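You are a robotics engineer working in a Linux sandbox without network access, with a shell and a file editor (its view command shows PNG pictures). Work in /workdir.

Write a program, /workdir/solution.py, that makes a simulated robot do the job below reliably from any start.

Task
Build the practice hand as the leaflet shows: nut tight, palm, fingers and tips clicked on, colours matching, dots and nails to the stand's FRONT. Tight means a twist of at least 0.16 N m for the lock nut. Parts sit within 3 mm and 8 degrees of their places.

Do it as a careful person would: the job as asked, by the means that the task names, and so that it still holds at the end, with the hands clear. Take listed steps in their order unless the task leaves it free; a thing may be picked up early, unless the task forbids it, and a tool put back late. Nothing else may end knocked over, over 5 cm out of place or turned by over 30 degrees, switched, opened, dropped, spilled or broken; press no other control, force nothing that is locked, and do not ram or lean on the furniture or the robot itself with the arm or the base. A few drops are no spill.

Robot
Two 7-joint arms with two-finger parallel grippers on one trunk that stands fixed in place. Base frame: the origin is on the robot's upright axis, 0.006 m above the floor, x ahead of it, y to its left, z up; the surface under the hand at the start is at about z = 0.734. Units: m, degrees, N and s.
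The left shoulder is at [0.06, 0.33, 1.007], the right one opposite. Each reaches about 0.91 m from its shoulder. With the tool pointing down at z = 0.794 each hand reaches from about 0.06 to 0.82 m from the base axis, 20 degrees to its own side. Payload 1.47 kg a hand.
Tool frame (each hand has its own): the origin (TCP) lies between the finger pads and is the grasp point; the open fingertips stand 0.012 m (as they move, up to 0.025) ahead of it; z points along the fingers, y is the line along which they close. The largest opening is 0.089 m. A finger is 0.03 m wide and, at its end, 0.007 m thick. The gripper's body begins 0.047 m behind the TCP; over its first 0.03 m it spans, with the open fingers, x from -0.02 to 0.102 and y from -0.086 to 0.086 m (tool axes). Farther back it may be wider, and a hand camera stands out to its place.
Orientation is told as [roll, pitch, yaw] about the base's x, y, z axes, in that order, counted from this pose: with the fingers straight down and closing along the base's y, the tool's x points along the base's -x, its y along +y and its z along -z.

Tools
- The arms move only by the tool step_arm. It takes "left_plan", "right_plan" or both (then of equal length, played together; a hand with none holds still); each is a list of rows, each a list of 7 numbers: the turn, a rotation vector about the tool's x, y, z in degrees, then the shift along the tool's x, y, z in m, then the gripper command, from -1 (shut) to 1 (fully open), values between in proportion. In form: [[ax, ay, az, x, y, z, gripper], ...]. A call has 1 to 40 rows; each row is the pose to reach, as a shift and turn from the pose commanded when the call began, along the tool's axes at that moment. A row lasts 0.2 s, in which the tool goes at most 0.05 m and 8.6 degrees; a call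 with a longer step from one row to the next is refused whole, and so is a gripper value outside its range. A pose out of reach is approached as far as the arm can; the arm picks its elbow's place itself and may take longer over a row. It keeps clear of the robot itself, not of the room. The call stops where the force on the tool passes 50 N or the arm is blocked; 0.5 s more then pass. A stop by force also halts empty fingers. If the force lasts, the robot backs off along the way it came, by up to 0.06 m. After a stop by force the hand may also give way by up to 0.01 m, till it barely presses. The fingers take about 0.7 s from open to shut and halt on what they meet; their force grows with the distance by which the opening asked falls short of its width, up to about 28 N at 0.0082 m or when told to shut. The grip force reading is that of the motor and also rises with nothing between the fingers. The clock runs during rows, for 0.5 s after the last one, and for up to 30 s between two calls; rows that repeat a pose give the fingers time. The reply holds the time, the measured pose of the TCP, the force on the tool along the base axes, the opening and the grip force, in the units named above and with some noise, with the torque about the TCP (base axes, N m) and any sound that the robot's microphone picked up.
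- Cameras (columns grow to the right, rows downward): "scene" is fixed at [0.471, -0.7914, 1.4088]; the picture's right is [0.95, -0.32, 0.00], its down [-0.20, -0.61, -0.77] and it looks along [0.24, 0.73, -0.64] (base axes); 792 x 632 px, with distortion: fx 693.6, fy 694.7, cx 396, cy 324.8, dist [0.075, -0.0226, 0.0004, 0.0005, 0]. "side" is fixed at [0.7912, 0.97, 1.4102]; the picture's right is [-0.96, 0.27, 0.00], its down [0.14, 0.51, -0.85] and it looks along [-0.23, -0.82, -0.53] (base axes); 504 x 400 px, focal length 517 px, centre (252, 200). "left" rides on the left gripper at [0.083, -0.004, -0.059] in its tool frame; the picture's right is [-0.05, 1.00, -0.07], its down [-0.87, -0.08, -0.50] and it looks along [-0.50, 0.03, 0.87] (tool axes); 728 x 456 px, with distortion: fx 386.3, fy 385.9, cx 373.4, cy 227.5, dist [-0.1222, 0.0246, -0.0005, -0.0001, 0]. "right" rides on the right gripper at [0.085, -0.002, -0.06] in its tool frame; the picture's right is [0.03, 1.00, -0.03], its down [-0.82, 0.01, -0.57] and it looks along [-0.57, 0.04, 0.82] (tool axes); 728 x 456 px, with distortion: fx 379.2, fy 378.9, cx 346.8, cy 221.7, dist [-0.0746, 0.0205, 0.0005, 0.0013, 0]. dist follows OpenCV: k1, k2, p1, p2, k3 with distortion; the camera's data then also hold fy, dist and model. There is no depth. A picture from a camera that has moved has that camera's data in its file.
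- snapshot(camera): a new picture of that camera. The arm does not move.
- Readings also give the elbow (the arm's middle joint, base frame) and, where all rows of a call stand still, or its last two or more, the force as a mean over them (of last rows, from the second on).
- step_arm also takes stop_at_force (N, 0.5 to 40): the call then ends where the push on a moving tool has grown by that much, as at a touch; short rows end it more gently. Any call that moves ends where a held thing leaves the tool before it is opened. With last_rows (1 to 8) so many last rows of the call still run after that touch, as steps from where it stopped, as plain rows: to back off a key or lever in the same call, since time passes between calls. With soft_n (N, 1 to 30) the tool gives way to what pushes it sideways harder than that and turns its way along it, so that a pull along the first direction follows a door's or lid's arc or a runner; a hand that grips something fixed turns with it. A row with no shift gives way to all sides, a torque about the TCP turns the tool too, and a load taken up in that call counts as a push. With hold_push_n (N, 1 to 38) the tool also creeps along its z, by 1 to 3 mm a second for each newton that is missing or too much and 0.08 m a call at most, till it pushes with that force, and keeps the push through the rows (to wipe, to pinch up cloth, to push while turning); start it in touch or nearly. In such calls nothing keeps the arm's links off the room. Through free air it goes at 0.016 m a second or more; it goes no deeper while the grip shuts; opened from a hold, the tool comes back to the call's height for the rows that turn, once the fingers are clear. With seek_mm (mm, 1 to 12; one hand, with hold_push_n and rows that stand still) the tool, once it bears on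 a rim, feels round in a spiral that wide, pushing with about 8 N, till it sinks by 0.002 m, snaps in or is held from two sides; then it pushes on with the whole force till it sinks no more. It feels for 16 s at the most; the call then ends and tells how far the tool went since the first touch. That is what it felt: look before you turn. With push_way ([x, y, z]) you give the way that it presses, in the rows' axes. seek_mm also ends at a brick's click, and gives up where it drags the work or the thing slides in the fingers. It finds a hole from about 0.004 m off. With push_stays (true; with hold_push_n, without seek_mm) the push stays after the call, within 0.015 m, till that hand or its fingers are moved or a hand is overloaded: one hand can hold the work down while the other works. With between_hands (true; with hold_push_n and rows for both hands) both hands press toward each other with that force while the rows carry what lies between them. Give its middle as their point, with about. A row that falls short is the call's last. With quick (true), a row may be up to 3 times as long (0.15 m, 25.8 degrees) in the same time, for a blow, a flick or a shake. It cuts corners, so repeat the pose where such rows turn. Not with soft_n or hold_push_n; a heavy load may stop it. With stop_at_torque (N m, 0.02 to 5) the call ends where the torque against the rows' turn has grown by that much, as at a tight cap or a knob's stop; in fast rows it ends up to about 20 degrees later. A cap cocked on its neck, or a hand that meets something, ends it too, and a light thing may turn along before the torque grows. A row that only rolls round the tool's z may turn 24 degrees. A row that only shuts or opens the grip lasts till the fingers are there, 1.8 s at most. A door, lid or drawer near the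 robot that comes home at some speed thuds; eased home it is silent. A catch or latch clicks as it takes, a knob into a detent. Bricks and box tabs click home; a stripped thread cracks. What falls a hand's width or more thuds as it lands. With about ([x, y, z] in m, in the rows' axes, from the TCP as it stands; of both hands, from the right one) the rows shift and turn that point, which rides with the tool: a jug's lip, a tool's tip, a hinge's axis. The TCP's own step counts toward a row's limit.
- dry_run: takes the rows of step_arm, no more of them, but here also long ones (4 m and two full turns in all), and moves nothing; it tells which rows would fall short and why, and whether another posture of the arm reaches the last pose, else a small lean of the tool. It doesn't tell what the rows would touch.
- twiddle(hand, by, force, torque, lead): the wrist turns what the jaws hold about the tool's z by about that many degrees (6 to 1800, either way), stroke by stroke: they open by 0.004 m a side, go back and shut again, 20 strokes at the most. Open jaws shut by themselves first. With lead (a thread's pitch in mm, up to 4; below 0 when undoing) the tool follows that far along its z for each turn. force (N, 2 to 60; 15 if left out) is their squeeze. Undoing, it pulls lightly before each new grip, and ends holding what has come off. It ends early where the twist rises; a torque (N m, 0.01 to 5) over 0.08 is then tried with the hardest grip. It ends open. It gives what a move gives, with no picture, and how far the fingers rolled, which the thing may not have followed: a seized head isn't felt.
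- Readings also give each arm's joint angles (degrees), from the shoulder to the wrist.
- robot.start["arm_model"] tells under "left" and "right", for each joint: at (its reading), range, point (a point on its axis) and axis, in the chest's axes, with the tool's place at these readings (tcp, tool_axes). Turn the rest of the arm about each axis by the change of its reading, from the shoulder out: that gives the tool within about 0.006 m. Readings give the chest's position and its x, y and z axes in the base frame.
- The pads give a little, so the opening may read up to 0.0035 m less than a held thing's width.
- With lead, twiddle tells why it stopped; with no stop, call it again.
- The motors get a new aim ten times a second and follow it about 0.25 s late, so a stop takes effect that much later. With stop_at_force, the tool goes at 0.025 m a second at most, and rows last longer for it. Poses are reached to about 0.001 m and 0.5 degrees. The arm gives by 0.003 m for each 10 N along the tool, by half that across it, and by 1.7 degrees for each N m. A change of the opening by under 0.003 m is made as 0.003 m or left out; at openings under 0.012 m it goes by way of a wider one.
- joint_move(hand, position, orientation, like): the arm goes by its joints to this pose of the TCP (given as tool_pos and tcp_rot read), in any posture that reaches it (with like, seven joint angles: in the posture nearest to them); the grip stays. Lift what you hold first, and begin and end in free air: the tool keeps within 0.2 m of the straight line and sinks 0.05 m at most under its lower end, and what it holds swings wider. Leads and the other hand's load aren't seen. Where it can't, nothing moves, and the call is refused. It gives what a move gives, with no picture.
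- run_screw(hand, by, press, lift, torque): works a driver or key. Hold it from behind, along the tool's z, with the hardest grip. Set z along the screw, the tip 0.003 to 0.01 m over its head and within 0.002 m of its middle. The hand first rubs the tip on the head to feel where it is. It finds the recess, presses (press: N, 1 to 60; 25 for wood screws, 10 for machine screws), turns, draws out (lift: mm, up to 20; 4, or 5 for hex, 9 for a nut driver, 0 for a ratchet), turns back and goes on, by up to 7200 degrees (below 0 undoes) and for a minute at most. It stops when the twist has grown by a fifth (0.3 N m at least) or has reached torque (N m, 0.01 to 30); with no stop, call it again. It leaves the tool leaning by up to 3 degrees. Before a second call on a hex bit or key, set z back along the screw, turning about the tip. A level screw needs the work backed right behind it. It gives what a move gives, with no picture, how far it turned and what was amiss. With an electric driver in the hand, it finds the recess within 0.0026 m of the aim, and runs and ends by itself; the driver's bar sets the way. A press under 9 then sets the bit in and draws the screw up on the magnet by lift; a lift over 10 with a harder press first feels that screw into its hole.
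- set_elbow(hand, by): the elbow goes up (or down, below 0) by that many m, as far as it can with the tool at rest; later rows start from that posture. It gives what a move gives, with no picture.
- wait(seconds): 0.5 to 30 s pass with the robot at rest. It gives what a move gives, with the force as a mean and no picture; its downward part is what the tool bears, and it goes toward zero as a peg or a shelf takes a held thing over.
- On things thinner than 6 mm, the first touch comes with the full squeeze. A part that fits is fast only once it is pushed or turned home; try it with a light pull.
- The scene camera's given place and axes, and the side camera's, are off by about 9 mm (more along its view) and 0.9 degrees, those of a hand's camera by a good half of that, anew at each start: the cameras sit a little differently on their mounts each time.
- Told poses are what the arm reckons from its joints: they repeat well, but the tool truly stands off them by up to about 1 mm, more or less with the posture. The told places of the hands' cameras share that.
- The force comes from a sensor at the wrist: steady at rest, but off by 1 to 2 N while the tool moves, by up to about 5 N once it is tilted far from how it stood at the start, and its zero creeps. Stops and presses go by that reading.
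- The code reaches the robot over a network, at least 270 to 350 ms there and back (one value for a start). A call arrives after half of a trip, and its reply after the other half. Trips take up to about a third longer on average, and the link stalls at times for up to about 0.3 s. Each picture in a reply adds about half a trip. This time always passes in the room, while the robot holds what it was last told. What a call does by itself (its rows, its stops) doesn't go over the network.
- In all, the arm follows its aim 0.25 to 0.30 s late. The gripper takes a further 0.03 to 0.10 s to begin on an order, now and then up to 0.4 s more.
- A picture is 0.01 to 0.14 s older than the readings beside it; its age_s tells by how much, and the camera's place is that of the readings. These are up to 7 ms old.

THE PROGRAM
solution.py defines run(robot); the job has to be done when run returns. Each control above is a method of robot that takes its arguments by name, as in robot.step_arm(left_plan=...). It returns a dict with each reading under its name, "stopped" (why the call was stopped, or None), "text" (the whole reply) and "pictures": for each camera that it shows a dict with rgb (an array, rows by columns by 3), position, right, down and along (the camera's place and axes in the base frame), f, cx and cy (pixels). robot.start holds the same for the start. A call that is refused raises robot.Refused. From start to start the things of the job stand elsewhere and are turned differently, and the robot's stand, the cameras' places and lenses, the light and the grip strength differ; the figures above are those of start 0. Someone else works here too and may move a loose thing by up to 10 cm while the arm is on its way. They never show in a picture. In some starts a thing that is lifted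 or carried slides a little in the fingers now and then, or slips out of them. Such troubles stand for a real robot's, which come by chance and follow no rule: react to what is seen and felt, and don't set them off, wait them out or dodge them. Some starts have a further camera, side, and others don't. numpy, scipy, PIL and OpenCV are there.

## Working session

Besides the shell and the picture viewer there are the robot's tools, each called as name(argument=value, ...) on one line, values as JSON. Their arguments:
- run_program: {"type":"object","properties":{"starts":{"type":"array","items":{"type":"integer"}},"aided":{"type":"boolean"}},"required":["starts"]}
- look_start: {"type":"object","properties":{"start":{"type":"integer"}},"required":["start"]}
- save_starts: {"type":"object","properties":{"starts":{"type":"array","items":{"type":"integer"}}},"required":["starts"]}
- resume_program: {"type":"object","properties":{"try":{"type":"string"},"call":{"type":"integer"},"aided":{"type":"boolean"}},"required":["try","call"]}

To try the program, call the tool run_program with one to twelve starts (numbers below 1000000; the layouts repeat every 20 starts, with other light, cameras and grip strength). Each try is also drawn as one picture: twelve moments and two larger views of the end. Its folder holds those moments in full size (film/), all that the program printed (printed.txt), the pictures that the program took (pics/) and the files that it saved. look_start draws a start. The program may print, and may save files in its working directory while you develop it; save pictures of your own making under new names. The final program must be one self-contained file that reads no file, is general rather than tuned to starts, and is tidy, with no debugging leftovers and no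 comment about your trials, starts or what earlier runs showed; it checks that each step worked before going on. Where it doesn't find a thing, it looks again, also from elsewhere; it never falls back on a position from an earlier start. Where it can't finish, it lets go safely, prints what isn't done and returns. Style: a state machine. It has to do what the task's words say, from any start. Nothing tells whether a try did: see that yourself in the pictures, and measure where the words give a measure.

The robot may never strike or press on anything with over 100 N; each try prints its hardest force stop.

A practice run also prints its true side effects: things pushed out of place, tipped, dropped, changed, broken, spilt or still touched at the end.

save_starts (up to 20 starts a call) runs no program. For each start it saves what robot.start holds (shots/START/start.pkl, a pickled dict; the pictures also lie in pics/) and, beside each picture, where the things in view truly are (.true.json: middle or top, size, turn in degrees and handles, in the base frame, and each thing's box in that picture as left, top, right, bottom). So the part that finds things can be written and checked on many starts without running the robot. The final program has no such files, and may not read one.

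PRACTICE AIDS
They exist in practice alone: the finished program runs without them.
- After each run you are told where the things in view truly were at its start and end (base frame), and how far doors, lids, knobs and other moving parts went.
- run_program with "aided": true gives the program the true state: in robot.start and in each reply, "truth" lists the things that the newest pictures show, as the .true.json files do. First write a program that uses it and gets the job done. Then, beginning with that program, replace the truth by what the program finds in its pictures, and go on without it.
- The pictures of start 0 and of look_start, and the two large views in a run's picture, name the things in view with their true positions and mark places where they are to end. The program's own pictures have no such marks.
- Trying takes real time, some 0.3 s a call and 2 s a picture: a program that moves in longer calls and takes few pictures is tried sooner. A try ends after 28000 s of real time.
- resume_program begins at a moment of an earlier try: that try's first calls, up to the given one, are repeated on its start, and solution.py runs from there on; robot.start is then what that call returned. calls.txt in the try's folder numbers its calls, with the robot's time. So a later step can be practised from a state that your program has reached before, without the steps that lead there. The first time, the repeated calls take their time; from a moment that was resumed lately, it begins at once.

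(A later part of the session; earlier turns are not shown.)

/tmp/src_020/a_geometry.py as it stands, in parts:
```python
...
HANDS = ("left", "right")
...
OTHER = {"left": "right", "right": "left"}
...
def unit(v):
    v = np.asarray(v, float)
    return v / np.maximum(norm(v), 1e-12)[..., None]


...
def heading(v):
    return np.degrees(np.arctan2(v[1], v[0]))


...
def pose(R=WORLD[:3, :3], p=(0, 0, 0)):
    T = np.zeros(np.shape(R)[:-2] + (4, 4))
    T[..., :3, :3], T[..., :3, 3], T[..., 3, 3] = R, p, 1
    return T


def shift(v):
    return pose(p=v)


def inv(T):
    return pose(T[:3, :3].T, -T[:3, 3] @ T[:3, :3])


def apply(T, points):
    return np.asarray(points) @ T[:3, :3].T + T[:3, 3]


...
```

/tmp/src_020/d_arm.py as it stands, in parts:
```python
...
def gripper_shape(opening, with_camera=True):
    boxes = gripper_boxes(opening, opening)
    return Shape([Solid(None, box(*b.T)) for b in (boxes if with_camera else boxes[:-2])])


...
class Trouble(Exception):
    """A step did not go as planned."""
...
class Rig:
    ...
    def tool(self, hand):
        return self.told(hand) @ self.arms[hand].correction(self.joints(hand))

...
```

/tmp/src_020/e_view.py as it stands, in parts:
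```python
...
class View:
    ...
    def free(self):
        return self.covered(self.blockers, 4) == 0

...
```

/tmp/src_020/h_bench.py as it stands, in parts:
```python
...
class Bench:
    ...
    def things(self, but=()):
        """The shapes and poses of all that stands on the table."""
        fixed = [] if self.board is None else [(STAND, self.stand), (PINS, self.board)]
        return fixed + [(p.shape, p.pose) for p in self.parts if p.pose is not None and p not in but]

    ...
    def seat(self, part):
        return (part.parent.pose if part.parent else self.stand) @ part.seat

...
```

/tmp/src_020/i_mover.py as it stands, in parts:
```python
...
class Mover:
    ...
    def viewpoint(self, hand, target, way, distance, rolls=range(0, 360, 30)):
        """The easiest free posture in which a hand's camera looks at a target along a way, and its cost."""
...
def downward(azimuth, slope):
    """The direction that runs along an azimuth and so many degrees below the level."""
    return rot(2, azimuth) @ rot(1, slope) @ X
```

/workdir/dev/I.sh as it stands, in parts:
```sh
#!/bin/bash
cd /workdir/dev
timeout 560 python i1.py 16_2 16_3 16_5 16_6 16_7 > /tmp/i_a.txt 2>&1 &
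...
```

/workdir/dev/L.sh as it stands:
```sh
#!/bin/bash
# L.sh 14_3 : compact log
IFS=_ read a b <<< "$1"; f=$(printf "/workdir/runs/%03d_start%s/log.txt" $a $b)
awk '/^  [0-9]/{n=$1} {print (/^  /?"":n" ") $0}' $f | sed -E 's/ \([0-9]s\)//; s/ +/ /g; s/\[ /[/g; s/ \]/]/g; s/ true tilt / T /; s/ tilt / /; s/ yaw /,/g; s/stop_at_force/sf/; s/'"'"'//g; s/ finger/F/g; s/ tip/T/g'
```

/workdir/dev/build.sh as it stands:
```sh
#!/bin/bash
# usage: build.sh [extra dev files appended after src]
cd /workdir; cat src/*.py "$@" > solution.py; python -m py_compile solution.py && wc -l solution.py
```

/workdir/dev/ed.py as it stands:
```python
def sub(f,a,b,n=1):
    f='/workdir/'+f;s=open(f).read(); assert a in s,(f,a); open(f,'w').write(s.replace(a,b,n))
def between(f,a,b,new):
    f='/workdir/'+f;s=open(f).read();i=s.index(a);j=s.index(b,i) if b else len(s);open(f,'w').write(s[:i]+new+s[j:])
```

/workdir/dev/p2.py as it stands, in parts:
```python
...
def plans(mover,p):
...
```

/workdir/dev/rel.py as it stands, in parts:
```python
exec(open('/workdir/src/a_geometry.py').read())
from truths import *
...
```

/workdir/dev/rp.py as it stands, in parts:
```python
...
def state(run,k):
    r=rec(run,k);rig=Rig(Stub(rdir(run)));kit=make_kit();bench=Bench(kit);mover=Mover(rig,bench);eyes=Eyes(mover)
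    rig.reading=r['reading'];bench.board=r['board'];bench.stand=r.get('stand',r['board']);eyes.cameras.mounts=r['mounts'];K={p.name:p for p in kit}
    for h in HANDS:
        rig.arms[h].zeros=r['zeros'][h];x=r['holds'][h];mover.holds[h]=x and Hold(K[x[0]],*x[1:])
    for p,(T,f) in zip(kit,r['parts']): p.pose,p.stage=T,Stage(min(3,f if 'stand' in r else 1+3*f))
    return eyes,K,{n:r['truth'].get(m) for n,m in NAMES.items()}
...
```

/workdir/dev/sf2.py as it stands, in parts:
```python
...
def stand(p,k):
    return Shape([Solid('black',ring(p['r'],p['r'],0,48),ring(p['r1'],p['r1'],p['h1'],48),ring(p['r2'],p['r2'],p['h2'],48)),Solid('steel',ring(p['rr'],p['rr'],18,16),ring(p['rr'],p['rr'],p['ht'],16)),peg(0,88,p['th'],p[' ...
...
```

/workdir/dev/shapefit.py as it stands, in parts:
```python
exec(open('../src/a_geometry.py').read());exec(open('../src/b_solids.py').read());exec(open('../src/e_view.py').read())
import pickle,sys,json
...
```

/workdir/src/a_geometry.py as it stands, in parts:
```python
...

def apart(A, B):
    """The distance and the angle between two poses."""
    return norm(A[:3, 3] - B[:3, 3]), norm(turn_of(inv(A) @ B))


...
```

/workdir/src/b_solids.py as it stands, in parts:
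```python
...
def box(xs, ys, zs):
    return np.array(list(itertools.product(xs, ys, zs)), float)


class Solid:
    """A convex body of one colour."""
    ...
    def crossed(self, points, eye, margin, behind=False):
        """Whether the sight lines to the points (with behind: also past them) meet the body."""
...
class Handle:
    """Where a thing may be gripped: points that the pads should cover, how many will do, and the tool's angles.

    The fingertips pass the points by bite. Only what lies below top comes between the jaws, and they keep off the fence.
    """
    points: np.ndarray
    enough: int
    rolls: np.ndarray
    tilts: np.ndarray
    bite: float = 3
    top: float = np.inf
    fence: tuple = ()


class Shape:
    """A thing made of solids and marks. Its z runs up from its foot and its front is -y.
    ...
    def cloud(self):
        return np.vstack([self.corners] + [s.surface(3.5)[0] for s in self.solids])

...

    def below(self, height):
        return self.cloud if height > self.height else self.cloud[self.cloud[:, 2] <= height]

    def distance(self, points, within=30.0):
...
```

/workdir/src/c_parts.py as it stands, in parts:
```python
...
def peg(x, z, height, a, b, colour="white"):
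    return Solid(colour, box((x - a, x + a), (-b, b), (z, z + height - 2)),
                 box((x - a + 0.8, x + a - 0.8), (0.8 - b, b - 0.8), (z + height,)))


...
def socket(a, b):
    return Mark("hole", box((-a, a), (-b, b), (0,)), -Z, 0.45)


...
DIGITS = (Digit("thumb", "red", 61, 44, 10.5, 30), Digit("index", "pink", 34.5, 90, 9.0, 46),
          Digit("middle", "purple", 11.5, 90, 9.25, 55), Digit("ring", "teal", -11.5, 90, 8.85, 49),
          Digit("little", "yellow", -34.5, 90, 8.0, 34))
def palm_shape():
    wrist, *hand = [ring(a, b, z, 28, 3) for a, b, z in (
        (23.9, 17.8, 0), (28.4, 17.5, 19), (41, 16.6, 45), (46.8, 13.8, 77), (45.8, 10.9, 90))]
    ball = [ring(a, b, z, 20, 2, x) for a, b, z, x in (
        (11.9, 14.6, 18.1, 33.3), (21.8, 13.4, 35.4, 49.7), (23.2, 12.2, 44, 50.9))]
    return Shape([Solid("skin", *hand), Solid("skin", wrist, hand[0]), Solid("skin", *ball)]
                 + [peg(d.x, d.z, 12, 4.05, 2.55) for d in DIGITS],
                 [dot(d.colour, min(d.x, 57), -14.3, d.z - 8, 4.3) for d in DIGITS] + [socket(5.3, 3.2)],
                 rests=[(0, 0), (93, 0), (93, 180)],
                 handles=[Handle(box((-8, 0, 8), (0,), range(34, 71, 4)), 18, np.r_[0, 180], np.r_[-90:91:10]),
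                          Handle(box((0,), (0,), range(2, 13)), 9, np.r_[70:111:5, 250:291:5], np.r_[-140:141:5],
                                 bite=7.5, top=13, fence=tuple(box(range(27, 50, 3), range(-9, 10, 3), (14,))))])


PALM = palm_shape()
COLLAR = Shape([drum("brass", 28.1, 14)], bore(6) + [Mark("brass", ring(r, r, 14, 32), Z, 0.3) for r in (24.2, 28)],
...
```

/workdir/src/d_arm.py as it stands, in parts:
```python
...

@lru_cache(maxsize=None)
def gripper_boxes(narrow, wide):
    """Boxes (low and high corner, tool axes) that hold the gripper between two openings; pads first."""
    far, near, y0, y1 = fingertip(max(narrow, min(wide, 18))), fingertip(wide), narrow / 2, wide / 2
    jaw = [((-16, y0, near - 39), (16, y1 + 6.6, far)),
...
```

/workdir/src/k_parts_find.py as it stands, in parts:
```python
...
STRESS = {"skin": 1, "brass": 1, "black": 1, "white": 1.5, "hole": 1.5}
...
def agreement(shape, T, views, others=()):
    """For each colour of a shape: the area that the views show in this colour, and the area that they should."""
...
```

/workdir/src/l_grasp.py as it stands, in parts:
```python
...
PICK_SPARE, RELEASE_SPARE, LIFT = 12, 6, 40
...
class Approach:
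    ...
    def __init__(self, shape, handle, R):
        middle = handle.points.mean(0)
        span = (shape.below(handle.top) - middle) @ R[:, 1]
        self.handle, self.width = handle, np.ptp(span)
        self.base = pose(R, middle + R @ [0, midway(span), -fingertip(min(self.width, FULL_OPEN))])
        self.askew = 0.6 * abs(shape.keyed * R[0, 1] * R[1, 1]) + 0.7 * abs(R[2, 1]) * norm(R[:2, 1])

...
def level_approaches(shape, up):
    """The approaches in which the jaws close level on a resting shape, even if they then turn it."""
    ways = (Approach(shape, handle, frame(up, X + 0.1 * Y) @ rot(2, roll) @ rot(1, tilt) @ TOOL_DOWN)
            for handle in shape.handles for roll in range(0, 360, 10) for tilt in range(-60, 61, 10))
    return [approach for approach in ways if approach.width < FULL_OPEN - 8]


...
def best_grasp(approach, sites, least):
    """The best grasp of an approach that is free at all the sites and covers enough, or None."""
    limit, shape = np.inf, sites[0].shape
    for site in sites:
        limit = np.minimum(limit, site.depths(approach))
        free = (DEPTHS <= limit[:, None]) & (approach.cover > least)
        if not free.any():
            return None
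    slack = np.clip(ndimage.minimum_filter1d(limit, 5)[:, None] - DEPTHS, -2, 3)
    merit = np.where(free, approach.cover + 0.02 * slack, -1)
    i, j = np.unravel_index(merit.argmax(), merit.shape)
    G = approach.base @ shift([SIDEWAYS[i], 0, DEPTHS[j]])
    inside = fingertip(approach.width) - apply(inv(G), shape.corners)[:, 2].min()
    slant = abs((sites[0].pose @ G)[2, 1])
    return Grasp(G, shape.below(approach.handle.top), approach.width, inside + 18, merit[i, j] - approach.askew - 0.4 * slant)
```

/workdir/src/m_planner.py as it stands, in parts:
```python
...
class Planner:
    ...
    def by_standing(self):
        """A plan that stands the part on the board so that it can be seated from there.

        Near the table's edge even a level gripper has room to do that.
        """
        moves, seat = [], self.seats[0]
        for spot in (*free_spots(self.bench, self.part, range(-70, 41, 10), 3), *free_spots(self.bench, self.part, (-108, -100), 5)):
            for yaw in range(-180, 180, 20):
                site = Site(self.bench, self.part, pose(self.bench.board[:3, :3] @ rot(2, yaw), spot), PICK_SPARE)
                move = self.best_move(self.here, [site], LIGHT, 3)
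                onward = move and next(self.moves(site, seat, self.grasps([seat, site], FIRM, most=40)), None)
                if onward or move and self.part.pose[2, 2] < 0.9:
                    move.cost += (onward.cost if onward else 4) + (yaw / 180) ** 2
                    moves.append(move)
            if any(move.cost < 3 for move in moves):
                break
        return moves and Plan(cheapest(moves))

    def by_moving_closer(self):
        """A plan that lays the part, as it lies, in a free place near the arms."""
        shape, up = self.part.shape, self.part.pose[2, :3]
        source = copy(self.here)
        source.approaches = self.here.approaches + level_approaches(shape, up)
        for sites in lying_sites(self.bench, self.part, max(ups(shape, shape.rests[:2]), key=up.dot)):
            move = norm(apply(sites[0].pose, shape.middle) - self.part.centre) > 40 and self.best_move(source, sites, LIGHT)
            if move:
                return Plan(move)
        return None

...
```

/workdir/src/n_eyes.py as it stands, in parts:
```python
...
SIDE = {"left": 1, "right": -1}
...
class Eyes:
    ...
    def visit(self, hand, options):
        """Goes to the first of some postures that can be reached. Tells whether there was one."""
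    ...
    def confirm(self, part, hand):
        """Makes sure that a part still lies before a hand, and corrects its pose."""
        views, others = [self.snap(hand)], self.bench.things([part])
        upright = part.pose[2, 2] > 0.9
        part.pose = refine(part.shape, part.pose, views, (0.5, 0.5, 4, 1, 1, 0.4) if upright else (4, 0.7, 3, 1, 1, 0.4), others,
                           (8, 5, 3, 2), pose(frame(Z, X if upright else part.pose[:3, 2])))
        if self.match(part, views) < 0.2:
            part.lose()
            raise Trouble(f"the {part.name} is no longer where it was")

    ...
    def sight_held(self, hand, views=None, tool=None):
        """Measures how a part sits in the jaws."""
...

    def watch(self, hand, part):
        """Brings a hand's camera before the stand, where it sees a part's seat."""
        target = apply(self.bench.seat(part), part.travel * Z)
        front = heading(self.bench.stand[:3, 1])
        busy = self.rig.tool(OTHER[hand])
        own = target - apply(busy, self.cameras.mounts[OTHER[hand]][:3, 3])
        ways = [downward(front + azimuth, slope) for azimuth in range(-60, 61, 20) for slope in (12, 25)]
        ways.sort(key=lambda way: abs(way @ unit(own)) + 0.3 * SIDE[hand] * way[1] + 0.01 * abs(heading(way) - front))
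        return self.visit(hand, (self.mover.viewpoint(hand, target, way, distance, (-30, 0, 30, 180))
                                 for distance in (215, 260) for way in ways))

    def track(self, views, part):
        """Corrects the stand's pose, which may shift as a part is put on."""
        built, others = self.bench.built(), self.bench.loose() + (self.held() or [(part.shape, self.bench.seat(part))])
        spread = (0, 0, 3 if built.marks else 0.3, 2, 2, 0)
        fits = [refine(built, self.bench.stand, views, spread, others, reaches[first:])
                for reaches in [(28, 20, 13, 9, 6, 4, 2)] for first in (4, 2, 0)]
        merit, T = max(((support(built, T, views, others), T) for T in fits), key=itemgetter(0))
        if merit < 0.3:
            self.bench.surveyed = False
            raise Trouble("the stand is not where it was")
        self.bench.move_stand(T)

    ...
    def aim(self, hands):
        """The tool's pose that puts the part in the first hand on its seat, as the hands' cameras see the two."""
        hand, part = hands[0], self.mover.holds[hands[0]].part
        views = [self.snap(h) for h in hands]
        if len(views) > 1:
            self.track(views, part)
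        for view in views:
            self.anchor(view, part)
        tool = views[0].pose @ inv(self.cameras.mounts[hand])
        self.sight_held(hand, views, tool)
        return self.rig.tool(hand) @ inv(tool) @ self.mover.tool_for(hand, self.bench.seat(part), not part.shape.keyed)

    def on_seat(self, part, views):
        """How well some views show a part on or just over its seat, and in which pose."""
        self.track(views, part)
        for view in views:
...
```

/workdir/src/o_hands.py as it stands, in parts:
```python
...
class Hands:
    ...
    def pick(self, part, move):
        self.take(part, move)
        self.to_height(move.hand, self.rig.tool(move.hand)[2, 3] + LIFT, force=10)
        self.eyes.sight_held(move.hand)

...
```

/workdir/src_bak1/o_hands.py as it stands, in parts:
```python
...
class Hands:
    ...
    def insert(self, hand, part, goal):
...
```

```bash
cd /workdir; python - <<'EOF'
import sys; sys.path.insert(0,'/workdir/dev')
from ed import *
sub('src/b_solids.py','''and they keep off the fence.
''','''and they keep off the fence.
    By a weak handle the thing can only hang upright.
''')
sub('src/b_solids.py','''    fence: tuple = ()
''','''    fence: tuple = ()
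    weak: bool = False
''')
between('src/c_parts.py','''    return Shape([Solid("skin", *hand)''','''PALM = palm_shape()''','''    faces = Handle(box((-8, 0, 8), (0,), range(34, 71, 4)), 18, np.r_[0, 180], np.r_[-90:91:10])
    sides = Handle(box((0,), (0,), range(2, 13)), 9, np.r_[70:111:5, 250:291:5], np.r_[-140:141:5],
                   bite=7.5, top=13, fence=tuple(box(range(27, 50, 3), range(-9, 10, 3), (14,))))
    pegs = Handle(box((0,), (0,), range(92, 101)), 18, np.r_[90, 270], np.r_[-80:81:5], bottom=91, weak=True)
    return Shape([Solid("skin", *hand), Solid("skin", wrist, hand[0]), Solid("skin", *ball)]
                 + [peg(d.x, d.z, 12, 4.05, 2.55) for d in DIGITS],
                 [dot(d.colour, min(d.x, 57), -14.3, d.z - 8, 4.3) for d in DIGITS] + [socket(5.3, 3.2)],
                 rests=[(0, 0), (93, 0), (93, 180)], handles=[faces, sides, pegs])


''')
sub('src/b_solids.py','''    top: float = np.inf
''','''    bottom: float = -np.inf
    top: float = np.inf
''')
sub('src/b_solids.py','''Only what lies below top comes between the jaws, and they keep off the fence.
    By a weak''','''Only what lies from bottom to top comes between the jaws, and they keep
    off the fence. By a weak''')
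sub('src/b_solids.py','''    def below(self, height):
        return self.cloud if height > self.height else self.cloud[self.cloud[:, 2] <= height]
''','''    @lru_cache(maxsize=None)
    def layer(self, bottom, top):
        return self.cloud[(self.cloud[:, 2] >= bottom) & (self.cloud[:, 2] <= top)]
''')
f='src/l_grasp.py'
sub(f,'''        middle = handle.points.mean(0)
        span = (shape.below(handle.top) - middle) @ R[:, 1]
        self.handle, self.width = handle, np.ptp(span)
''','''        self.handle, self.body = handle, shape.layer(handle.bottom, handle.top)
        middle = handle.points.mean(0)
        span = (self.body - middle) @ R[:, 1]
        self.width = np.ptp(span)
''')
sub(f,'shape.below(approach.handle.top)','approach.body')
sub(f,'''        if not free.any():
''','''        if not free.any() or approach.handle.weak and not is_upright(site.pose):
''')
sub('src/m_planner.py','''        source.approaches = self.here.approaches + level_approaches(shape, up)
''','''        if not is_upright(self.part.pose):
            source.approaches = self.here.approaches + level_approaches(shape, up)
''')
sub('src/m_planner.py','self.part.pose[2, 2] < 0.9','not is_upright(self.part.pose)')
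sub('src/n_eyes.py','upright = part.pose[2, 2] > 0.9','upright = is_upright(part.pose)')
sub('src/a_geometry.py','def apart(','''def is_upright(T):
    return T[2, 2] > 0.9


def apart(''')
sub('src/o_hands.py','''+ LIFT, force=10)
        self.eyes.sight_held''','''+ LIFT, force=20)
        self.eyes.sight_held''')
f='src/n_eyes.py'
sub(f,'''        self.sight_held(hand, views, tool)
''','''        self.sight_held(hand, views, tool)
        tally = agreement(part.shape, tool @ self.mover.holds[hand].pose, views, self.bench.things())
        seen, due = sum((tally[mark.colour] for mark in part.shape.marks if mark.colour not in STRESS), np.zeros(2))
        if seen < 0.3 * (due - 20):
            raise Trouble(f"the {part.name} doesn't show its colour to the front")
''')
between(f,'    def watch(self, hand, part):','    def track(','''    def watch(self, hand, part):
        """Brings a hand's camera before the stand, where it sees a part's seat and, if it can, the part's dot."""
        target = apply(self.bench.seat(part), part.travel * Z)
        front = heading(self.bench.stand[:3, 1])
        busy, hold = self.rig.tool(OTHER[hand]), self.mover.holds[OTHER[hand]]
        own = unit(target - apply(busy, self.cameras.mounts[OTHER[hand]][:3, 3]))
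        dot = apply(hold.pose, part.shape.marks[0].corners)

        def cost(way):
            eye = apply(inv(busy), target - 215 * way)
            hidden = np.any([solid.crossed(dot, eye, 1.5) for solid in gripper_shape(round(hold.width)).solids], 0).mean()
            return abs(way @ own) + 0.3 * SIDE[hand] * way[1] + 0.01 * abs(heading(way) - front) + 0.6 * hidden * part.is_finger

        ways = sorted((downward(front + azimuth, slope) for azimuth in range(-60, 61, 20) for slope in (12, 25)), key=cost)
        return self.visit(hand, (self.mover.viewpoint(hand, target, way, distance, (-30, 0, 30, 180))
                                 for distance in (215, 260) for way in ways))

''')
EOF
grep -n "def crossed" -A14 src/b_solids.py; cd dev; cat > p3.py <<'EOF'
from rp import *
from p2 import plans
eyes,K,TR=state(sys.argv[1],int(sys.argv[2]));p=K[sys.argv[3]];T0=p.pose
for h in HANDS: eyes.rig.reading[h+'_joint angles']=eyes.mover.homes[h]
for d in ((0,0,0),(25,0,0),(25,-110,0),(-30,0,0)):
    p.pose=shift(d)@T0;print(plans(eyes.mover,p),flush=True)
EOF
timeout 300 python p3.py 16_16 91 palm
```

```text
39:    def crossed(self, points, eye, margin, behind=False):
40-        """Whether the sight lines to the points (with behind: also past them) meet the body."""
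41-        way = unit(eye - points)
42-        hit = norm(np.cross(self.middle - points, way)) < self.radius + margin
43-        if hit.any():
44-            height = points[hit] @ self.planes[:, :3].T + self.planes[:, 3] - margin
45-            slope = way[hit] @ self.planes[:, :3].T + 1e-9
46-            t = -height / slope
47-            enter = np.where(slope < 0, t, -np.inf).max(1)
48-            leave = np.minimum(np.where(slope > 0, t, np.inf).min(1), norm(eye - points[hit]))
49-            hit[hit] = leave > (enter if behind else np.maximum(enter, 0))
50-        return hit
51-
52-    def surface(self, spacing):
53-        """Points spread over the surface, and their normals."""
palm [804. -32.] t0 y136: [l m0.23 th70 ph-90 c1 d-27 1s up] [l m0.97 th-50 ph0 c-2 d-21 1s seat]
palm [829. -32.] t0 y136: [r m0.23 th65 ph-90 c1 d-34 1s up] [l m0.97 th-50 ph0 c-2 d-21 1s seat]
palm [ 829. -142.] t0 y136: [r m0.23 th65 ph-90 c1 d-34 1s up] [l m0.97 th-50 ph0 c-2 d-21 1s seat]
palm [774. -32.] t0 y136: [l m0.97 th50 ph-180 c0 d-21 0s seat]
```

```bash
cd /workdir; printf '\n\nwatchdog(7500)\n' > dev/full.py; dev/build.sh dev/logger.py dev/full.py; df -h /workdir | tail -1
```

```text
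2593 solution.py
/dev/vda        252G  4.8G   77G   6% /
```

run_program(starts=[101,104,106,107,115,116,118,119], aided=true)

```text
start 101: the program ran to its end; ended at 2621 s after 1366 calls; force stops 0; side effects: none; picture: runs/022_start101/film.png
truly, at the start (base frame, m): wrist collar middle [0.605, 0.308, 0.762], turned -22.0 degrees; wrist sleeve middle [0.578, -0.123, 0.781], turned -1.0 degrees; lock nut middle [0.657, 0.379, 0.761], turned -134.0 degrees; practice palm middle [0.726, -0.055, 0.773], turned 26.0 degrees; practice thumb middle [0.697, 0.31, 0.765], turned -163.0 degrees; practice index finger middle [0.771, 0.422, 0.783], turned 84.0 degrees; practice middle finger middle [0.767, 0.2, 0.787], turned 113.0 degrees; practice ring finger middle [0.773, 0.39, 0.784], turned 138.0 degrees; practice little finger middle [0.776, 0.272, 0.777], turned -129.0 degrees; red nail fingertip middle [0.586, -0.316, 0.757], turned 26.0 degrees; pink nail fingertip middle [0.599, -0.244, 0.763], turned -49.0 degrees; purple nail fingertip middle [0.586, 0.052, 0.763], turned 122.0 degrees; teal nail fingertip middle [0.552, -0.314, 0.755], turned -178.0 degrees; yellow nail fingertip middle [0.675, -0.317, 0.754], turned -152.0 degrees
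truly, at the end (base frame, m): wrist collar middle [0.707, 0.107, 0.782], turned -38.0 degrees; wrist sleeve middle [0.706, 0.106, 0.807], turned 23.0 degrees; lock nut middle [0.706, 0.106, 0.839], turned 94.0 degrees; practice palm middle [0.705, 0.093, 0.899], turned -95.0 degrees; practice thumb middle [0.701, 0.046, 0.911], turned -95.0 degrees; practice index finger middle [0.703, 0.072, 0.965], turned -97.0 degrees; practice middle finger middle [0.705, 0.095, 0.97], turned -94.0 degrees; practice ring finger middle [0.707, 0.118, 0.967], turned -95.0 degrees; practice little finger middle [0.71, 0.141, 0.959], turned -95.0 degrees; red nail fingertip middle [0.7, 0.046, 0.938], turned -95.0 degrees; pink nail fingertip middle [0.703, 0.072, 1.001], turned -96.0 degrees; purple nail fingertip middle [0.705, 0.095, 1.009], turned -98.0 degrees; teal nail fingertip middle [0.707, 0.118, 1.004], turned -96.0 degrees; yellow nail fingertip middle [0.709, 0.141, 0.989], turned -94.0 degrees; guest towel middle [0.592, -0.465, 0.768], its own corners [[0.553, -0.412, 0.75], [0.606, -0.481, 0.753], [0.659, -0.572, 0.753], [0.654, -0.365, 0.752]], 35% lying open
pick: the thumb tip is no longer where it was
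The practice hand is built.

start 104: the program ran to its end; ended at 2624 s after 1459 calls; force stops 0; side effects: hand thumb on the floor; picture: runs/022_start104/film.png
truly, at the start (base frame, m): wrist collar middle [0.582, 0.078, 0.764], turned 89.0 degrees; wrist sleeve middle [0.657, -0.312, 0.783], turned -139.0 degrees; lock nut middle [0.647, 0.334, 0.763], turned 98.0 degrees; practice palm middle [0.704, -0.14, 0.772], turned -27.0 degrees; practice thumb middle [0.79, 0.288, 0.767], turned 127.0 degrees; practice index finger middle [0.762, 0.389, 0.785], turned 173.0 degrees; practice middle finger middle [0.753, 0.191, 0.766], turned 111.0 degrees; practice ring finger middle [0.746, 0.332, 0.786], turned -73.0 degrees; practice little finger middle [0.741, 0.22, 0.779], turned 2.0 degrees; red nail fingertip middle [0.573, -0.152, 0.767], turned -155.0 degrees; pink nail fingertip middle [0.601, -0.293, 0.765], turned 84.0 degrees; purple nail fingertip middle [0.578, -0.016, 0.766], turned 11.0 degrees; teal nail fingertip middle [0.583, -0.196, 0.765], turned -134.0 degrees; yellow nail fingertip middle [0.781, -0.107, 0.764], turned 138.0 degrees; staff t-shirt middle [0.752, 0.608, 0.799], its own corners (two of the hem, then the upper outer ends) [[0.801, 0.705, 0.755], [0.78, 0.674, 0.755], [0.718, 0.708, 0.784], [0.732, 0.706, 0.757]], the middle of its top edge [0.726, 0.551, 0.832], 12% lying open; wash tub middle [0.745, 0.605, 0.789], turned -4.0 degrees
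truly, at the end (base frame, m): wrist collar middle [0.701, 0.063, 0.784], turned -159.0 degrees; wrist sleeve middle [0.701, 0.062, 0.809], turned -109.0 degrees; lock nut middle [0.701, 0.062, 0.841], turned 3.0 degrees; practice palm middle [0.7, 0.049, 0.901], turned -93.0 degrees; practice thumb middle [-0.471, 0.563, 0.02], turned -108.0 degrees; practice index finger middle [0.762, 0.389, 0.785], turned 173.0 degrees; practice middle finger middle [0.752, 0.191, 0.766], turned 111.0 degrees; practice ring finger middle [0.746, 0.332, 0.786], turned -73.0 degrees; practice little finger middle [0.741, 0.221, 0.779], turned 2.0 degrees; red nail fingertip middle [0.573, -0.152, 0.767], turned -155.0 degrees; pink nail fingertip middle [0.601, -0.292, 0.765], turned 84.0 degrees; purple nail fingertip middle [0.578, -0.016, 0.766], turned 11.0 degrees; teal nail fingertip middle [0.583, -0.196, 0.765], turned -134.0 degrees; yellow nail fingertip middle [0.78, -0.107, 0.764], turned 138.0 degrees; guest towel middle [0.612, -0.514, 0.77], its own corners [[0.571, -0.463, 0.752], [0.627, -0.529, 0.756], [0.685, -0.618, 0.755], [0.67, -0.411, 0.755]], 35% lying open
put_on: the thumb finger slipped out of the jaws
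Not done: thumb finger, index finger, middle finger, ring finger, little finger, thumb tip, index tip, middle tip, ring tip, little tip

start 106: the program ran to its end; ended at 4581 s after 2576 calls; force stops 0; side effects: none; picture: runs/022_start106/film.png
truly, at the start (base frame, m): wrist collar middle [0.859, 0.123, 0.748], turned 63.0 degrees; wrist sleeve middle [0.647, -0.113, 0.767], turned 70.0 degrees; lock nut middle [0.676, 0.351, 0.747], turned 75.0 degrees; practice palm middle [0.741, -0.081, 0.756], turned 51.0 degrees; practice thumb middle [0.784, 0.301, 0.751], turned 5.0 degrees; practice index finger middle [0.755, 0.414, 0.769], turned -86.0 degrees; practice middle finger middle [0.749, 0.189, 0.773], turned 154.0 degrees; practice ring finger middle [0.746, 0.351, 0.77], turned -169.0 degrees; practice little finger middle [0.748, 0.259, 0.763], turned -1.0 degrees; red nail fingertip middle [0.694, -0.344, 0.742], turned 95.0 degrees; pink nail fingertip middle [0.781, -0.277, 0.749], turned 2.0 degrees; purple nail fingertip middle [0.587, -0.006, 0.746], turned 95.0 degrees; teal nail fingertip middle [0.582, -0.286, 0.741], turned 176.0 degrees; yellow nail fingertip middle [0.627, -0.218, 0.748], turned -35.0 degrees; practice hand stand middle [0.724, 0.083, 0.795], turned -89.0 degrees; practice hand board middle [0.734, 0.083, 0.741], turned -89.0 degrees
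truly, at the end (base frame, m): wrist collar middle [0.72, 0.086, 0.768], turned -29.0 degrees; wrist sleeve middle [0.72, 0.087, 0.793], turned 90.0 degrees; lock nut middle [0.72, 0.086, 0.825], turned -72.0 degrees; practice palm middle [0.719, 0.073, 0.885], turned -94.0 degrees; practice thumb middle [0.716, 0.026, 0.897], turned -94.0 degrees; practice index finger middle [0.718, 0.052, 0.951], turned -94.0 degrees; practice middle finger middle [0.719, 0.075, 0.956], turned -94.0 degrees; practice ring finger middle [0.721, 0.098, 0.953], turned -94.0 degrees; practice little finger middle [0.723, 0.121, 0.945], turned -92.0 degrees; red nail fingertip middle [0.715, 0.026, 0.924], turned -98.0 degrees; pink nail fingertip middle [0.717, 0.052, 0.986], turned -91.0 degrees; purple nail fingertip middle [0.719, 0.075, 0.997], turned -97.0 degrees; teal nail fingertip middle [0.721, 0.098, 0.99], turned -94.0 degrees; yellow nail fingertip middle [0.723, 0.121, 0.975], turned -94.0 degrees; guest towel middle [0.685, -0.498, 0.754], its own corners [[0.64, -0.451, 0.736], [0.701, -0.512, 0.739], [0.766, -0.596, 0.739], [0.734, -0.391, 0.739]], 35% lying open
pick: the collar is no longer where it was
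pick: no way to grip the collar
pick: no way to grip the collar
put_on: the palm doesn't go on
recover: no free way for the left arm
recover: no free way for the left arm
put_on: the palm doesn't go on
check: the palm is not on its seat
put_on: the middle finger can't be lined up in this grip
locate: the ring finger is not where it seemed to be
The practice hand is built.

start 107: the program ran to its end; ended at 3113 s after 1714 calls; force stops 0; side effects: none; picture: runs/022_start107/film.png
truly, at the start (base frame, m): wrist collar middle [0.555, 0.314, 0.755], turned -12.0 degrees; wrist sleeve middle [0.711, -0.167, 0.778], turned -32.0 degrees; lock nut middle [0.645, 0.337, 0.758], turned -28.0 degrees; practice palm middle [0.79, -0.147, 0.769], turned -131.0 degrees; practice thumb middle [0.594, 0.192, 0.762], turned 112.0 degrees; practice index finger middle [0.731, 0.387, 0.76], turned -46.0 degrees; practice middle finger middle [0.75, 0.148, 0.784], turned -7.0 degrees; practice ring finger middle [0.733, 0.33, 0.781], turned 33.0 degrees; practice little finger middle [0.747, 0.232, 0.759], turned -77.0 degrees; red nail fingertip middle [0.597, -0.242, 0.757], turned 70.0 degrees; pink nail fingertip middle [0.666, -0.371, 0.752], turned 22.0 degrees; purple nail fingertip middle [0.709, -0.084, 0.76], turned -161.0 degrees; teal nail fingertip middle [0.657, -0.152, 0.76], turned -73.0 degrees; yellow nail fingertip middle [0.73, -0.331, 0.759], turned -110.0 degrees; staff t-shirt middle [0.707, 0.596, 0.793], its own corners (two of the hem, then the upper outer ends) [[0.745, 0.697, 0.749], [0.728, 0.664, 0.749], [0.662, 0.69, 0.779], [0.677, 0.691, 0.752]], the middle of its top edge [0.689, 0.536, 0.826], 12% lying open
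truly, at the end (base frame, m): wrist collar middle [0.72, 0.048, 0.779], turned 52.0 degrees; wrist sleeve middle [0.72, 0.048, 0.804], turned -11.0 degrees; lock nut middle [0.72, 0.048, 0.836], turned -172.0 degrees; practice palm middle [0.72, 0.034, 0.895], turned -94.0 degrees; practice thumb middle [0.716, -0.013, 0.908], turned -93.0 degrees; practice index finger middle [0.718, 0.013, 0.962], turned -94.0 degrees; practice middle finger middle [0.72, 0.036, 0.966], turned -94.0 degrees; practice ring finger middle [0.721, 0.059, 0.963], turned -93.0 degrees; practice little finger middle [0.723, 0.082, 0.956], turned -93.0 degrees; red nail fingertip middle [0.716, -0.013, 0.935], turned -96.0 degrees; pink nail fingertip middle [0.718, 0.013, 0.998], turned -94.0 degrees; purple nail fingertip middle [0.719, 0.036, 1.006], turned -92.0 degrees; teal nail fingertip middle [0.721, 0.06, 1.001], turned -90.0 degrees; yellow nail fingertip middle [0.722, 0.082, 0.985], turned -89.0 degrees; guest towel middle [0.701, -0.535, 0.765], its own corners [[0.654, -0.49, 0.746], [0.717, -0.549, 0.75], [0.785, -0.63, 0.749], [0.746, -0.426, 0.749]], 35% lying open; staff t-shirt middle [0.707, 0.596, 0.793], its own corners (two of the hem, then the upper outer ends) [[0.745, 0.697, 0.749], [0.728, 0.664, 0.749], [0.662, 0.69, 0.779], [0.677, 0.691, 0.752]], the middle of its top edge [0.689, 0.536, 0.826], 12% lying open
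pick: the sleeve is no longer where it was
put_on: the thumb tip doesn't go on
The practice hand is built.

start 115: the program ran to its end; ended at 2668 s after 1464 calls; force stops 0; side effects: none; picture: runs/022_start115/film.png
truly, at the start (base frame, m): wrist collar middle [0.56, 0.447, 0.763], turned 165.0 degrees; wrist sleeve middle [0.676, -0.118, 0.782], turned 32.0 degrees; lock nut middle [0.617, 0.482, 0.762], turned -23.0 degrees; practice palm middle [0.739, -0.015, 0.77], turned -158.0 degrees; practice thumb middle [0.549, 0.18, 0.766], turned -93.0 degrees; practice index finger middle [0.72, 0.53, 0.784], turned 62.0 degrees; practice middle finger middle [0.727, 0.303, 0.788], turned -145.0 degrees; practice ring finger middle [0.721, 0.463, 0.785], turned 83.0 degrees; practice little finger middle [0.706, 0.389, 0.764], turned 146.0 degrees; red nail fingertip middle [0.661, -0.224, 0.757], turned 70.0 degrees; pink nail fingertip middle [0.596, 0.035, 0.764], turned 33.0 degrees; purple nail fingertip middle [0.56, 0.053, 0.764], turned 147.0 degrees; teal nail fingertip middle [0.54, -0.1, 0.756], turned -141.0 degrees; yellow nail fingertip middle [0.712, -0.196, 0.763], turned -47.0 degrees; practice hand stand middle [0.678, 0.192, 0.81], turned -88.0 degrees; practice hand board middle [0.688, 0.192, 0.756], turned -88.0 degrees
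truly, at the end (base frame, m): wrist collar middle [0.678, 0.192, 0.783], turned 40.0 degrees; wrist sleeve middle [0.678, 0.192, 0.808], turned 104.0 degrees; lock nut middle [0.678, 0.192, 0.84], turned -124.0 degrees; practice palm middle [0.678, 0.178, 0.899], turned -88.0 degrees; practice thumb middle [0.679, 0.131, 0.912], turned -91.0 degrees; practice index finger middle [0.679, 0.157, 0.966], turned -90.0 degrees; practice middle finger middle [0.678, 0.18, 0.971], turned -89.0 degrees; practice ring finger middle [0.678, 0.203, 0.968], turned -90.0 degrees; practice little finger middle [0.677, 0.226, 0.96], turned -89.0 degrees; red nail fingertip middle [0.679, 0.131, 0.94], turned -94.0 degrees; pink nail fingertip middle [0.678, 0.157, 1.002], turned -89.0 degrees; purple nail fingertip middle [0.678, 0.18, 1.01], turned -88.0 degrees; teal nail fingertip middle [0.677, 0.203, 1.004], turned -88.0 degrees; yellow nail fingertip middle [0.676, 0.226, 0.99], turned -89.0 degrees; guest towel middle [0.641, -0.389, 0.769], its own corners [[0.596, -0.343, 0.751], [0.657, -0.404, 0.754], [0.723, -0.487, 0.754], [0.69, -0.282, 0.753]], 35% lying open; practice hand stand middle [0.678, 0.192, 0.81], turned -89.0 degrees
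put_on: joint_move was refused: it found no way there; nothing moved
pick: the jaws missed the palm
pick: the jaws missed the palm
pick: the jaws missed the palm
pick: the jaws missed the palm
pick: the jaws missed the palm
The practice hand is built.

start 116: the program ran to its end; ended at 2706 s after 1418 calls; force stops 0; side effects: none; picture: runs/022_start116/film.png
truly, at the start (base frame, m): wrist collar middle [0.58, 0.204, 0.747], turned 162.0 degrees; wrist sleeve middle [0.586, -0.057, 0.762], turned -124.0 degrees; lock nut middle [0.648, 0.402, 0.75], turned 12.0 degrees; practice palm middle [0.804, -0.033, 0.795], turned -80.0 degrees; practice thumb middle [0.582, 0.342, 0.746], turned 66.0 degrees; practice index finger middle [0.761, 0.469, 0.771], turned -1.0 degrees; practice middle finger middle [0.77, 0.25, 0.776], turned 178.0 degrees; practice ring finger middle [0.762, 0.427, 0.773], turned 41.0 degrees; practice little finger middle [0.768, 0.305, 0.765], turned 118.0 degrees; red nail fingertip middle [0.74, -0.179, 0.753], turned 9.0 degrees; pink nail fingertip middle [0.578, -0.124, 0.744], turned 34.0 degrees; purple nail fingertip middle [0.613, 0.068, 0.752], turned -156.0 degrees; teal nail fingertip middle [0.846, -0.066, 0.751], turned -176.0 degrees; yellow nail fingertip middle [0.749, -0.222, 0.75], turned -146.0 degrees; practice hand stand middle [0.734, 0.138, 0.798], turned -88.0 degrees; practice hand board middle [0.744, 0.138, 0.743], turned -88.0 degrees
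truly, at the end (base frame, m): wrist collar middle [0.733, 0.138, 0.771], turned -91.0 degrees; wrist sleeve middle [0.734, 0.138, 0.796], turned -91.0 degrees; lock nut middle [0.733, 0.138, 0.828], turned -79.0 degrees; practice palm middle [0.734, 0.125, 0.887], turned -88.0 degrees; practice thumb middle [0.736, 0.077, 0.899], turned -87.0 degrees; practice index finger middle [0.735, 0.104, 0.953], turned -86.0 degrees; practice middle finger middle [0.734, 0.127, 0.958], turned -88.0 degrees; practice ring finger middle [0.733, 0.15, 0.955], turned -88.0 degrees; practice little finger middle [0.732, 0.173, 0.947], turned -85.0 degrees; red nail fingertip middle [0.735, 0.077, 0.928], turned -88.0 degrees; pink nail fingertip middle [0.734, 0.104, 0.99], turned -85.0 degrees; purple nail fingertip middle [0.733, 0.127, 0.998], turned -83.0 degrees; teal nail fingertip middle [0.732, 0.15, 0.991], turned -85.0 degrees; yellow nail fingertip middle [0.731, 0.173, 0.978], turned -86.0 degrees; guest towel middle [0.704, -0.444, 0.756], its own corners [[0.658, -0.398, 0.738], [0.72, -0.457, 0.742], [0.787, -0.54, 0.741], [0.751, -0.335, 0.741]], 35% lying open
set_down: the part has turned in the jaws
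The practice hand is built.

start 118: the program ran to its end; ended at 2571 s after 1317 calls; force stops 0; side effects: none; picture: runs/022_start118/film.png
truly, at the start (base frame, m): wrist collar middle [0.811, 0.365, 0.765], turned 11.0 degrees; wrist sleeve middle [0.681, -0.159, 0.784], turned -143.0 degrees; lock nut middle [0.627, 0.345, 0.764], turned -19.0 degrees; practice palm middle [0.763, -0.08, 0.809], turned -83.0 degrees; practice thumb middle [0.579, 0.259, 0.768], turned 95.0 degrees; practice index finger middle [0.747, 0.399, 0.766], turned 37.0 degrees; practice middle finger middle [0.724, 0.199, 0.79], turned -80.0 degrees; practice ring finger middle [0.717, 0.372, 0.787], turned -93.0 degrees; practice little finger middle [0.743, 0.248, 0.779], turned 10.0 degrees; red nail fingertip middle [0.753, -0.342, 0.759], turned 75.0 degrees; pink nail fingertip middle [0.778, -0.285, 0.766], turned 144.0 degrees; purple nail fingertip middle [0.593, -0.057, 0.766], turned 103.0 degrees; teal nail fingertip middle [0.7, -0.26, 0.766], turned 112.0 degrees; yellow nail fingertip middle [0.618, -0.247, 0.765], turned -113.0 degrees
truly, at the end (base frame, m): wrist collar middle [0.697, 0.091, 0.785], turned 4.0 degrees; wrist sleeve middle [0.698, 0.091, 0.81], turned 165.0 degrees; lock nut middle [0.698, 0.092, 0.842], turned -154.0 degrees; practice palm middle [0.698, 0.078, 0.901], turned -88.0 degrees; practice thumb middle [0.7, 0.031, 0.914], turned -88.0 degrees; practice index finger middle [0.699, 0.057, 0.968], turned -90.0 degrees; practice middle finger middle [0.698, 0.08, 0.972], turned -87.0 degrees; practice ring finger middle [0.697, 0.103, 0.969], turned -89.0 degrees; practice little finger middle [0.696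, 0.126, 0.962], turned -87.0 degrees; red nail fingertip middle [0.699, 0.031, 0.941], turned -84.0 degrees; pink nail fingertip middle [0.698, 0.057, 1.003], turned -87.0 degrees; purple nail fingertip middle [0.697, 0.08, 1.012], turned -88.0 degrees; teal nail fingertip middle [0.697, 0.103, 1.007], turned -89.0 degrees; yellow nail fingertip middle [0.696, 0.127, 0.991], turned -89.0 degrees; guest towel middle [0.661, -0.489, 0.771], its own corners [[0.616, -0.443, 0.752], [0.677, -0.503, 0.756], [0.743, -0.587, 0.755], [0.71, -0.382, 0.755]], 35% lying open
set_down: no free way for the right arm
set_down: no free way for the right arm
The practice hand is built.

start 119: the program ran to its end; ended at 1118 s after 621 calls; force stops 0; side effects: none; picture: runs/022_start119/film.png
truly, at the start (base frame, m): wrist collar middle [0.579, 0.282, 0.764], turned -71.0 degrees; wrist sleeve middle [0.676, -0.161, 0.783], turned 119.0 degrees; lock nut middle [0.625, 0.408, 0.763], turned 57.0 degrees; practice palm middle [0.754, -0.04, 0.773], turned 72.0 degrees; practice thumb middle [0.575, 0.143, 0.767], turned 157.0 degrees; practice index finger middle [0.726, 0.458, 0.766], turned 63.0 degrees; practice middle finger middle [0.751, 0.257, 0.789], turned -19.0 degrees; practice ring finger middle [0.755, 0.418, 0.786], turned 66.0 degrees; practice little finger middle [0.732, 0.322, 0.778], turned 40.0 degrees; red nail fingertip middle [0.665, -0.257, 0.762], turned 153.0 degrees; pink nail fingertip middle [0.582, -0.024, 0.765], turned -55.0 degrees; purple nail fingertip middle [0.574, 0.098, 0.765], turned -39.0 degrees; teal nail fingertip middle [0.686, -0.076, 0.765], turned -141.0 degrees; yellow nail fingertip middle [0.634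, -0.312, 0.756], turned 131.0 degrees; guest towel middle [0.621, -0.433, 0.77], its own corners [[0.578, -0.383, 0.752], [0.636, -0.448, 0.755], [0.696, -0.535, 0.755], [0.676, -0.328, 0.754]], 35% lying open
truly, at the end (base frame, m): wrist collar middle [0.702, 0.199, 0.784], turned 48.0 degrees; wrist sleeve middle [0.702, 0.2, 0.809], turned 56.0 degrees; lock nut middle [0.702, 0.199, 0.841], turned -53.0 degrees; practice palm middle [0.754, -0.04, 0.773], turned 72.0 degrees; practice thumb middle [0.575, 0.143, 0.767], turned 157.0 degrees; practice index finger middle [0.726, 0.458, 0.766], turned 63.0 degrees; practice middle finger middle [0.751, 0.257, 0.789], turned -19.0 degrees; practice ring finger middle [0.755, 0.419, 0.786], turned 66.0 degrees; practice little finger middle [0.732, 0.323, 0.778], turned 40.0 degrees; red nail fingertip middle [0.665, -0.257, 0.762], turned 153.0 degrees; pink nail fingertip middle [0.582, -0.024, 0.765], turned -55.0 degrees; purple nail fingertip middle [0.574, 0.098, 0.765], turned -39.0 degrees; teal nail fingertip middle [0.687, -0.076, 0.765], turned -141.0 degrees; yellow nail fingertip middle [0.634, -0.312, 0.756], turned 131.0 degrees; guest towel middle [0.621, -0.433, 0.77], its own corners [[0.578, -0.383, 0.752], [0.636, -0.448, 0.755], [0.696, -0.535, 0.755], [0.676, -0.328, 0.754]], 35% lying open
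put_on: the stand is not where it was
pick: no way to grip the palm
pick: no way to grip the palm
pick: no way to grip the palm
pick: no way to grip the palm
pick: no way to grip the palm
pick: no way to grip the palm
pick: no way to grip the palm
pick: no way to grip the palm
pick: no way to grip the palm
pick: no way to grip the palm
pick: no way to grip the palm
pick: no way to grip the palm
pick: no way to grip the palm
pick: no way to grip the palm
pick: no way to grip the palm
Not done: palm, thumb finger, index finger, middle finger, ring finger, little finger, thumb tip, index tip, middle tip, ring tip, little tip
```

```bash
cd /workdir/dev; for r in 101 104 106 107 115 116 118 119; do echo == $r; ./L.sh 22_$r | grep '!!' | cut -c1-200 | head -10; done; for r in 101 104 106 107 115 116 118 119; do ./L.sh 22_$r | grep -E "stroke" | awk '{printf "%s ", $3}'; echo; done
```

```text
== 101
827 !! pick [thumbT] n827: the thumbT is no longer where it was
== 104
479 !! put_on [thumbF] n479: the thumbF slipped out of the jaws
== 106
91 !! pick [collar] n91: the collar is no longer where it was
116 !! pick [collar] n116: no way to grip the collar
131 !! pick [collar] n131: no way to grip the collar
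772 !! put_on [palm] n772: the palm doesnt go on
777 !! recover [palm] n777: no free way for the left arm
777 !! recover [palm] n777: no free way for the left arm
1003 !! put_on [palm] n1003: the palm doesnt go on
1086 !! check [palm] n1086: the palm is not on its seat
1487 !! put_on [middleF] n1487: the middleF cant be lined up in this grip
1570 !! locate [ringF] n1570: the ringF is not where it seemed to be
== 107
219 !! pick [sleeve] n219: the sleeve is no longer where it was
1175 !! put_on [thumbT] n1175: the thumbT doesnt go on
== 115
101 !! put_on [collar] n102: joint_move was refused: it found no way there; nothing moved
372 !! pick [palm] n372: the jaws missed the palm
393 !! pick [palm] n393: the jaws missed the palm
417 !! pick [palm] n417: the jaws missed the palm
438 !! pick [palm] n438: the jaws missed the palm
461 !! pick [palm] n461: the jaws missed the palm
== 116
1166 !! set_down [ringT] n1166: the part has turned in the jaws
== 118
719 !! set_down [thumbT] n719: no free way for the right arm
1201 !! set_down [littleT] n1201: no free way for the right arm
== 119
179 !! put_on [sleeve] n179: the stand is not where it was
479 !! pick [palm] n479: no way to grip the palm
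489 !! pick [palm] n489: no way to grip the palm
499 !! pick [palm] n499: no way to grip the palm
509 !! pick [palm] n509: no way to grip the palm
519 !! pick [palm] n519: no way to grip the palm
529 !! pick [palm] n529: no way to grip the palm
539 !! pick [palm] n539: no way to grip the palm
549 !! pick [palm] n549: no way to grip the palm
559 !! pick [palm] n559: no way to grip the palm
0.04 -0.02 0.03 0.03 0.03 0.03 0.04 0.04 0.04 0.03 0.03 0.03 0.04 0.03 0.49 
-0.00 0.03 -0.03 -0.00 -0.00 -0.01 0.01 -0.04 0.01 -0.04 0.02 -0.01 -0.01 0.02 0.03 0.00 0.03 -0.02 0.02 0.01 0.01 -0.04 0.01 0.03 0.37 
0.10 0.11 0.11 0.12 0.09 0.12 0.16 0.16 0.14 0.09 0.09 0.10 0.16 0.10 0.09 0.12 0.11 0.11 0.09 0.09 0.14 0.17 0.13 0.12 0.28 
0.02 0.02 0.02 0.02 0.02 0.05 -0.00 -0.02 0.02 -0.01 0.03 0.01 0.01 -0.00 -0.02 0.03 0.03 0.04 0.03 0.04 0.05 0.02 -0.00 0.03 0.33 
0.04 0.04 0.04 0.03 0.01 0.04 0.00 -0.00 0.04 0.05 0.00 0.02 0.04 -0.01 0.55 
0.07 0.09 0.06 0.07 0.07 0.04 0.04 0.03 0.01 0.08 0.09 0.05 0.07 0.06 0.07 0.09 0.07 0.07 0.07 0.02 0.04 0.04 0.00 0.09 0.58 
0.03 0.03 0.04 0.02 0.03 -0.01 0.02 0.04 0.03 -0.02 0.03 0.00 0.02 0.03 0.35 
0.02 0.04 0.02 0.00 0.00 0.03 0.04 0.05 -0.00 -0.02 0.04 0.03 0.03 0.03 0.14 0.47 
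```

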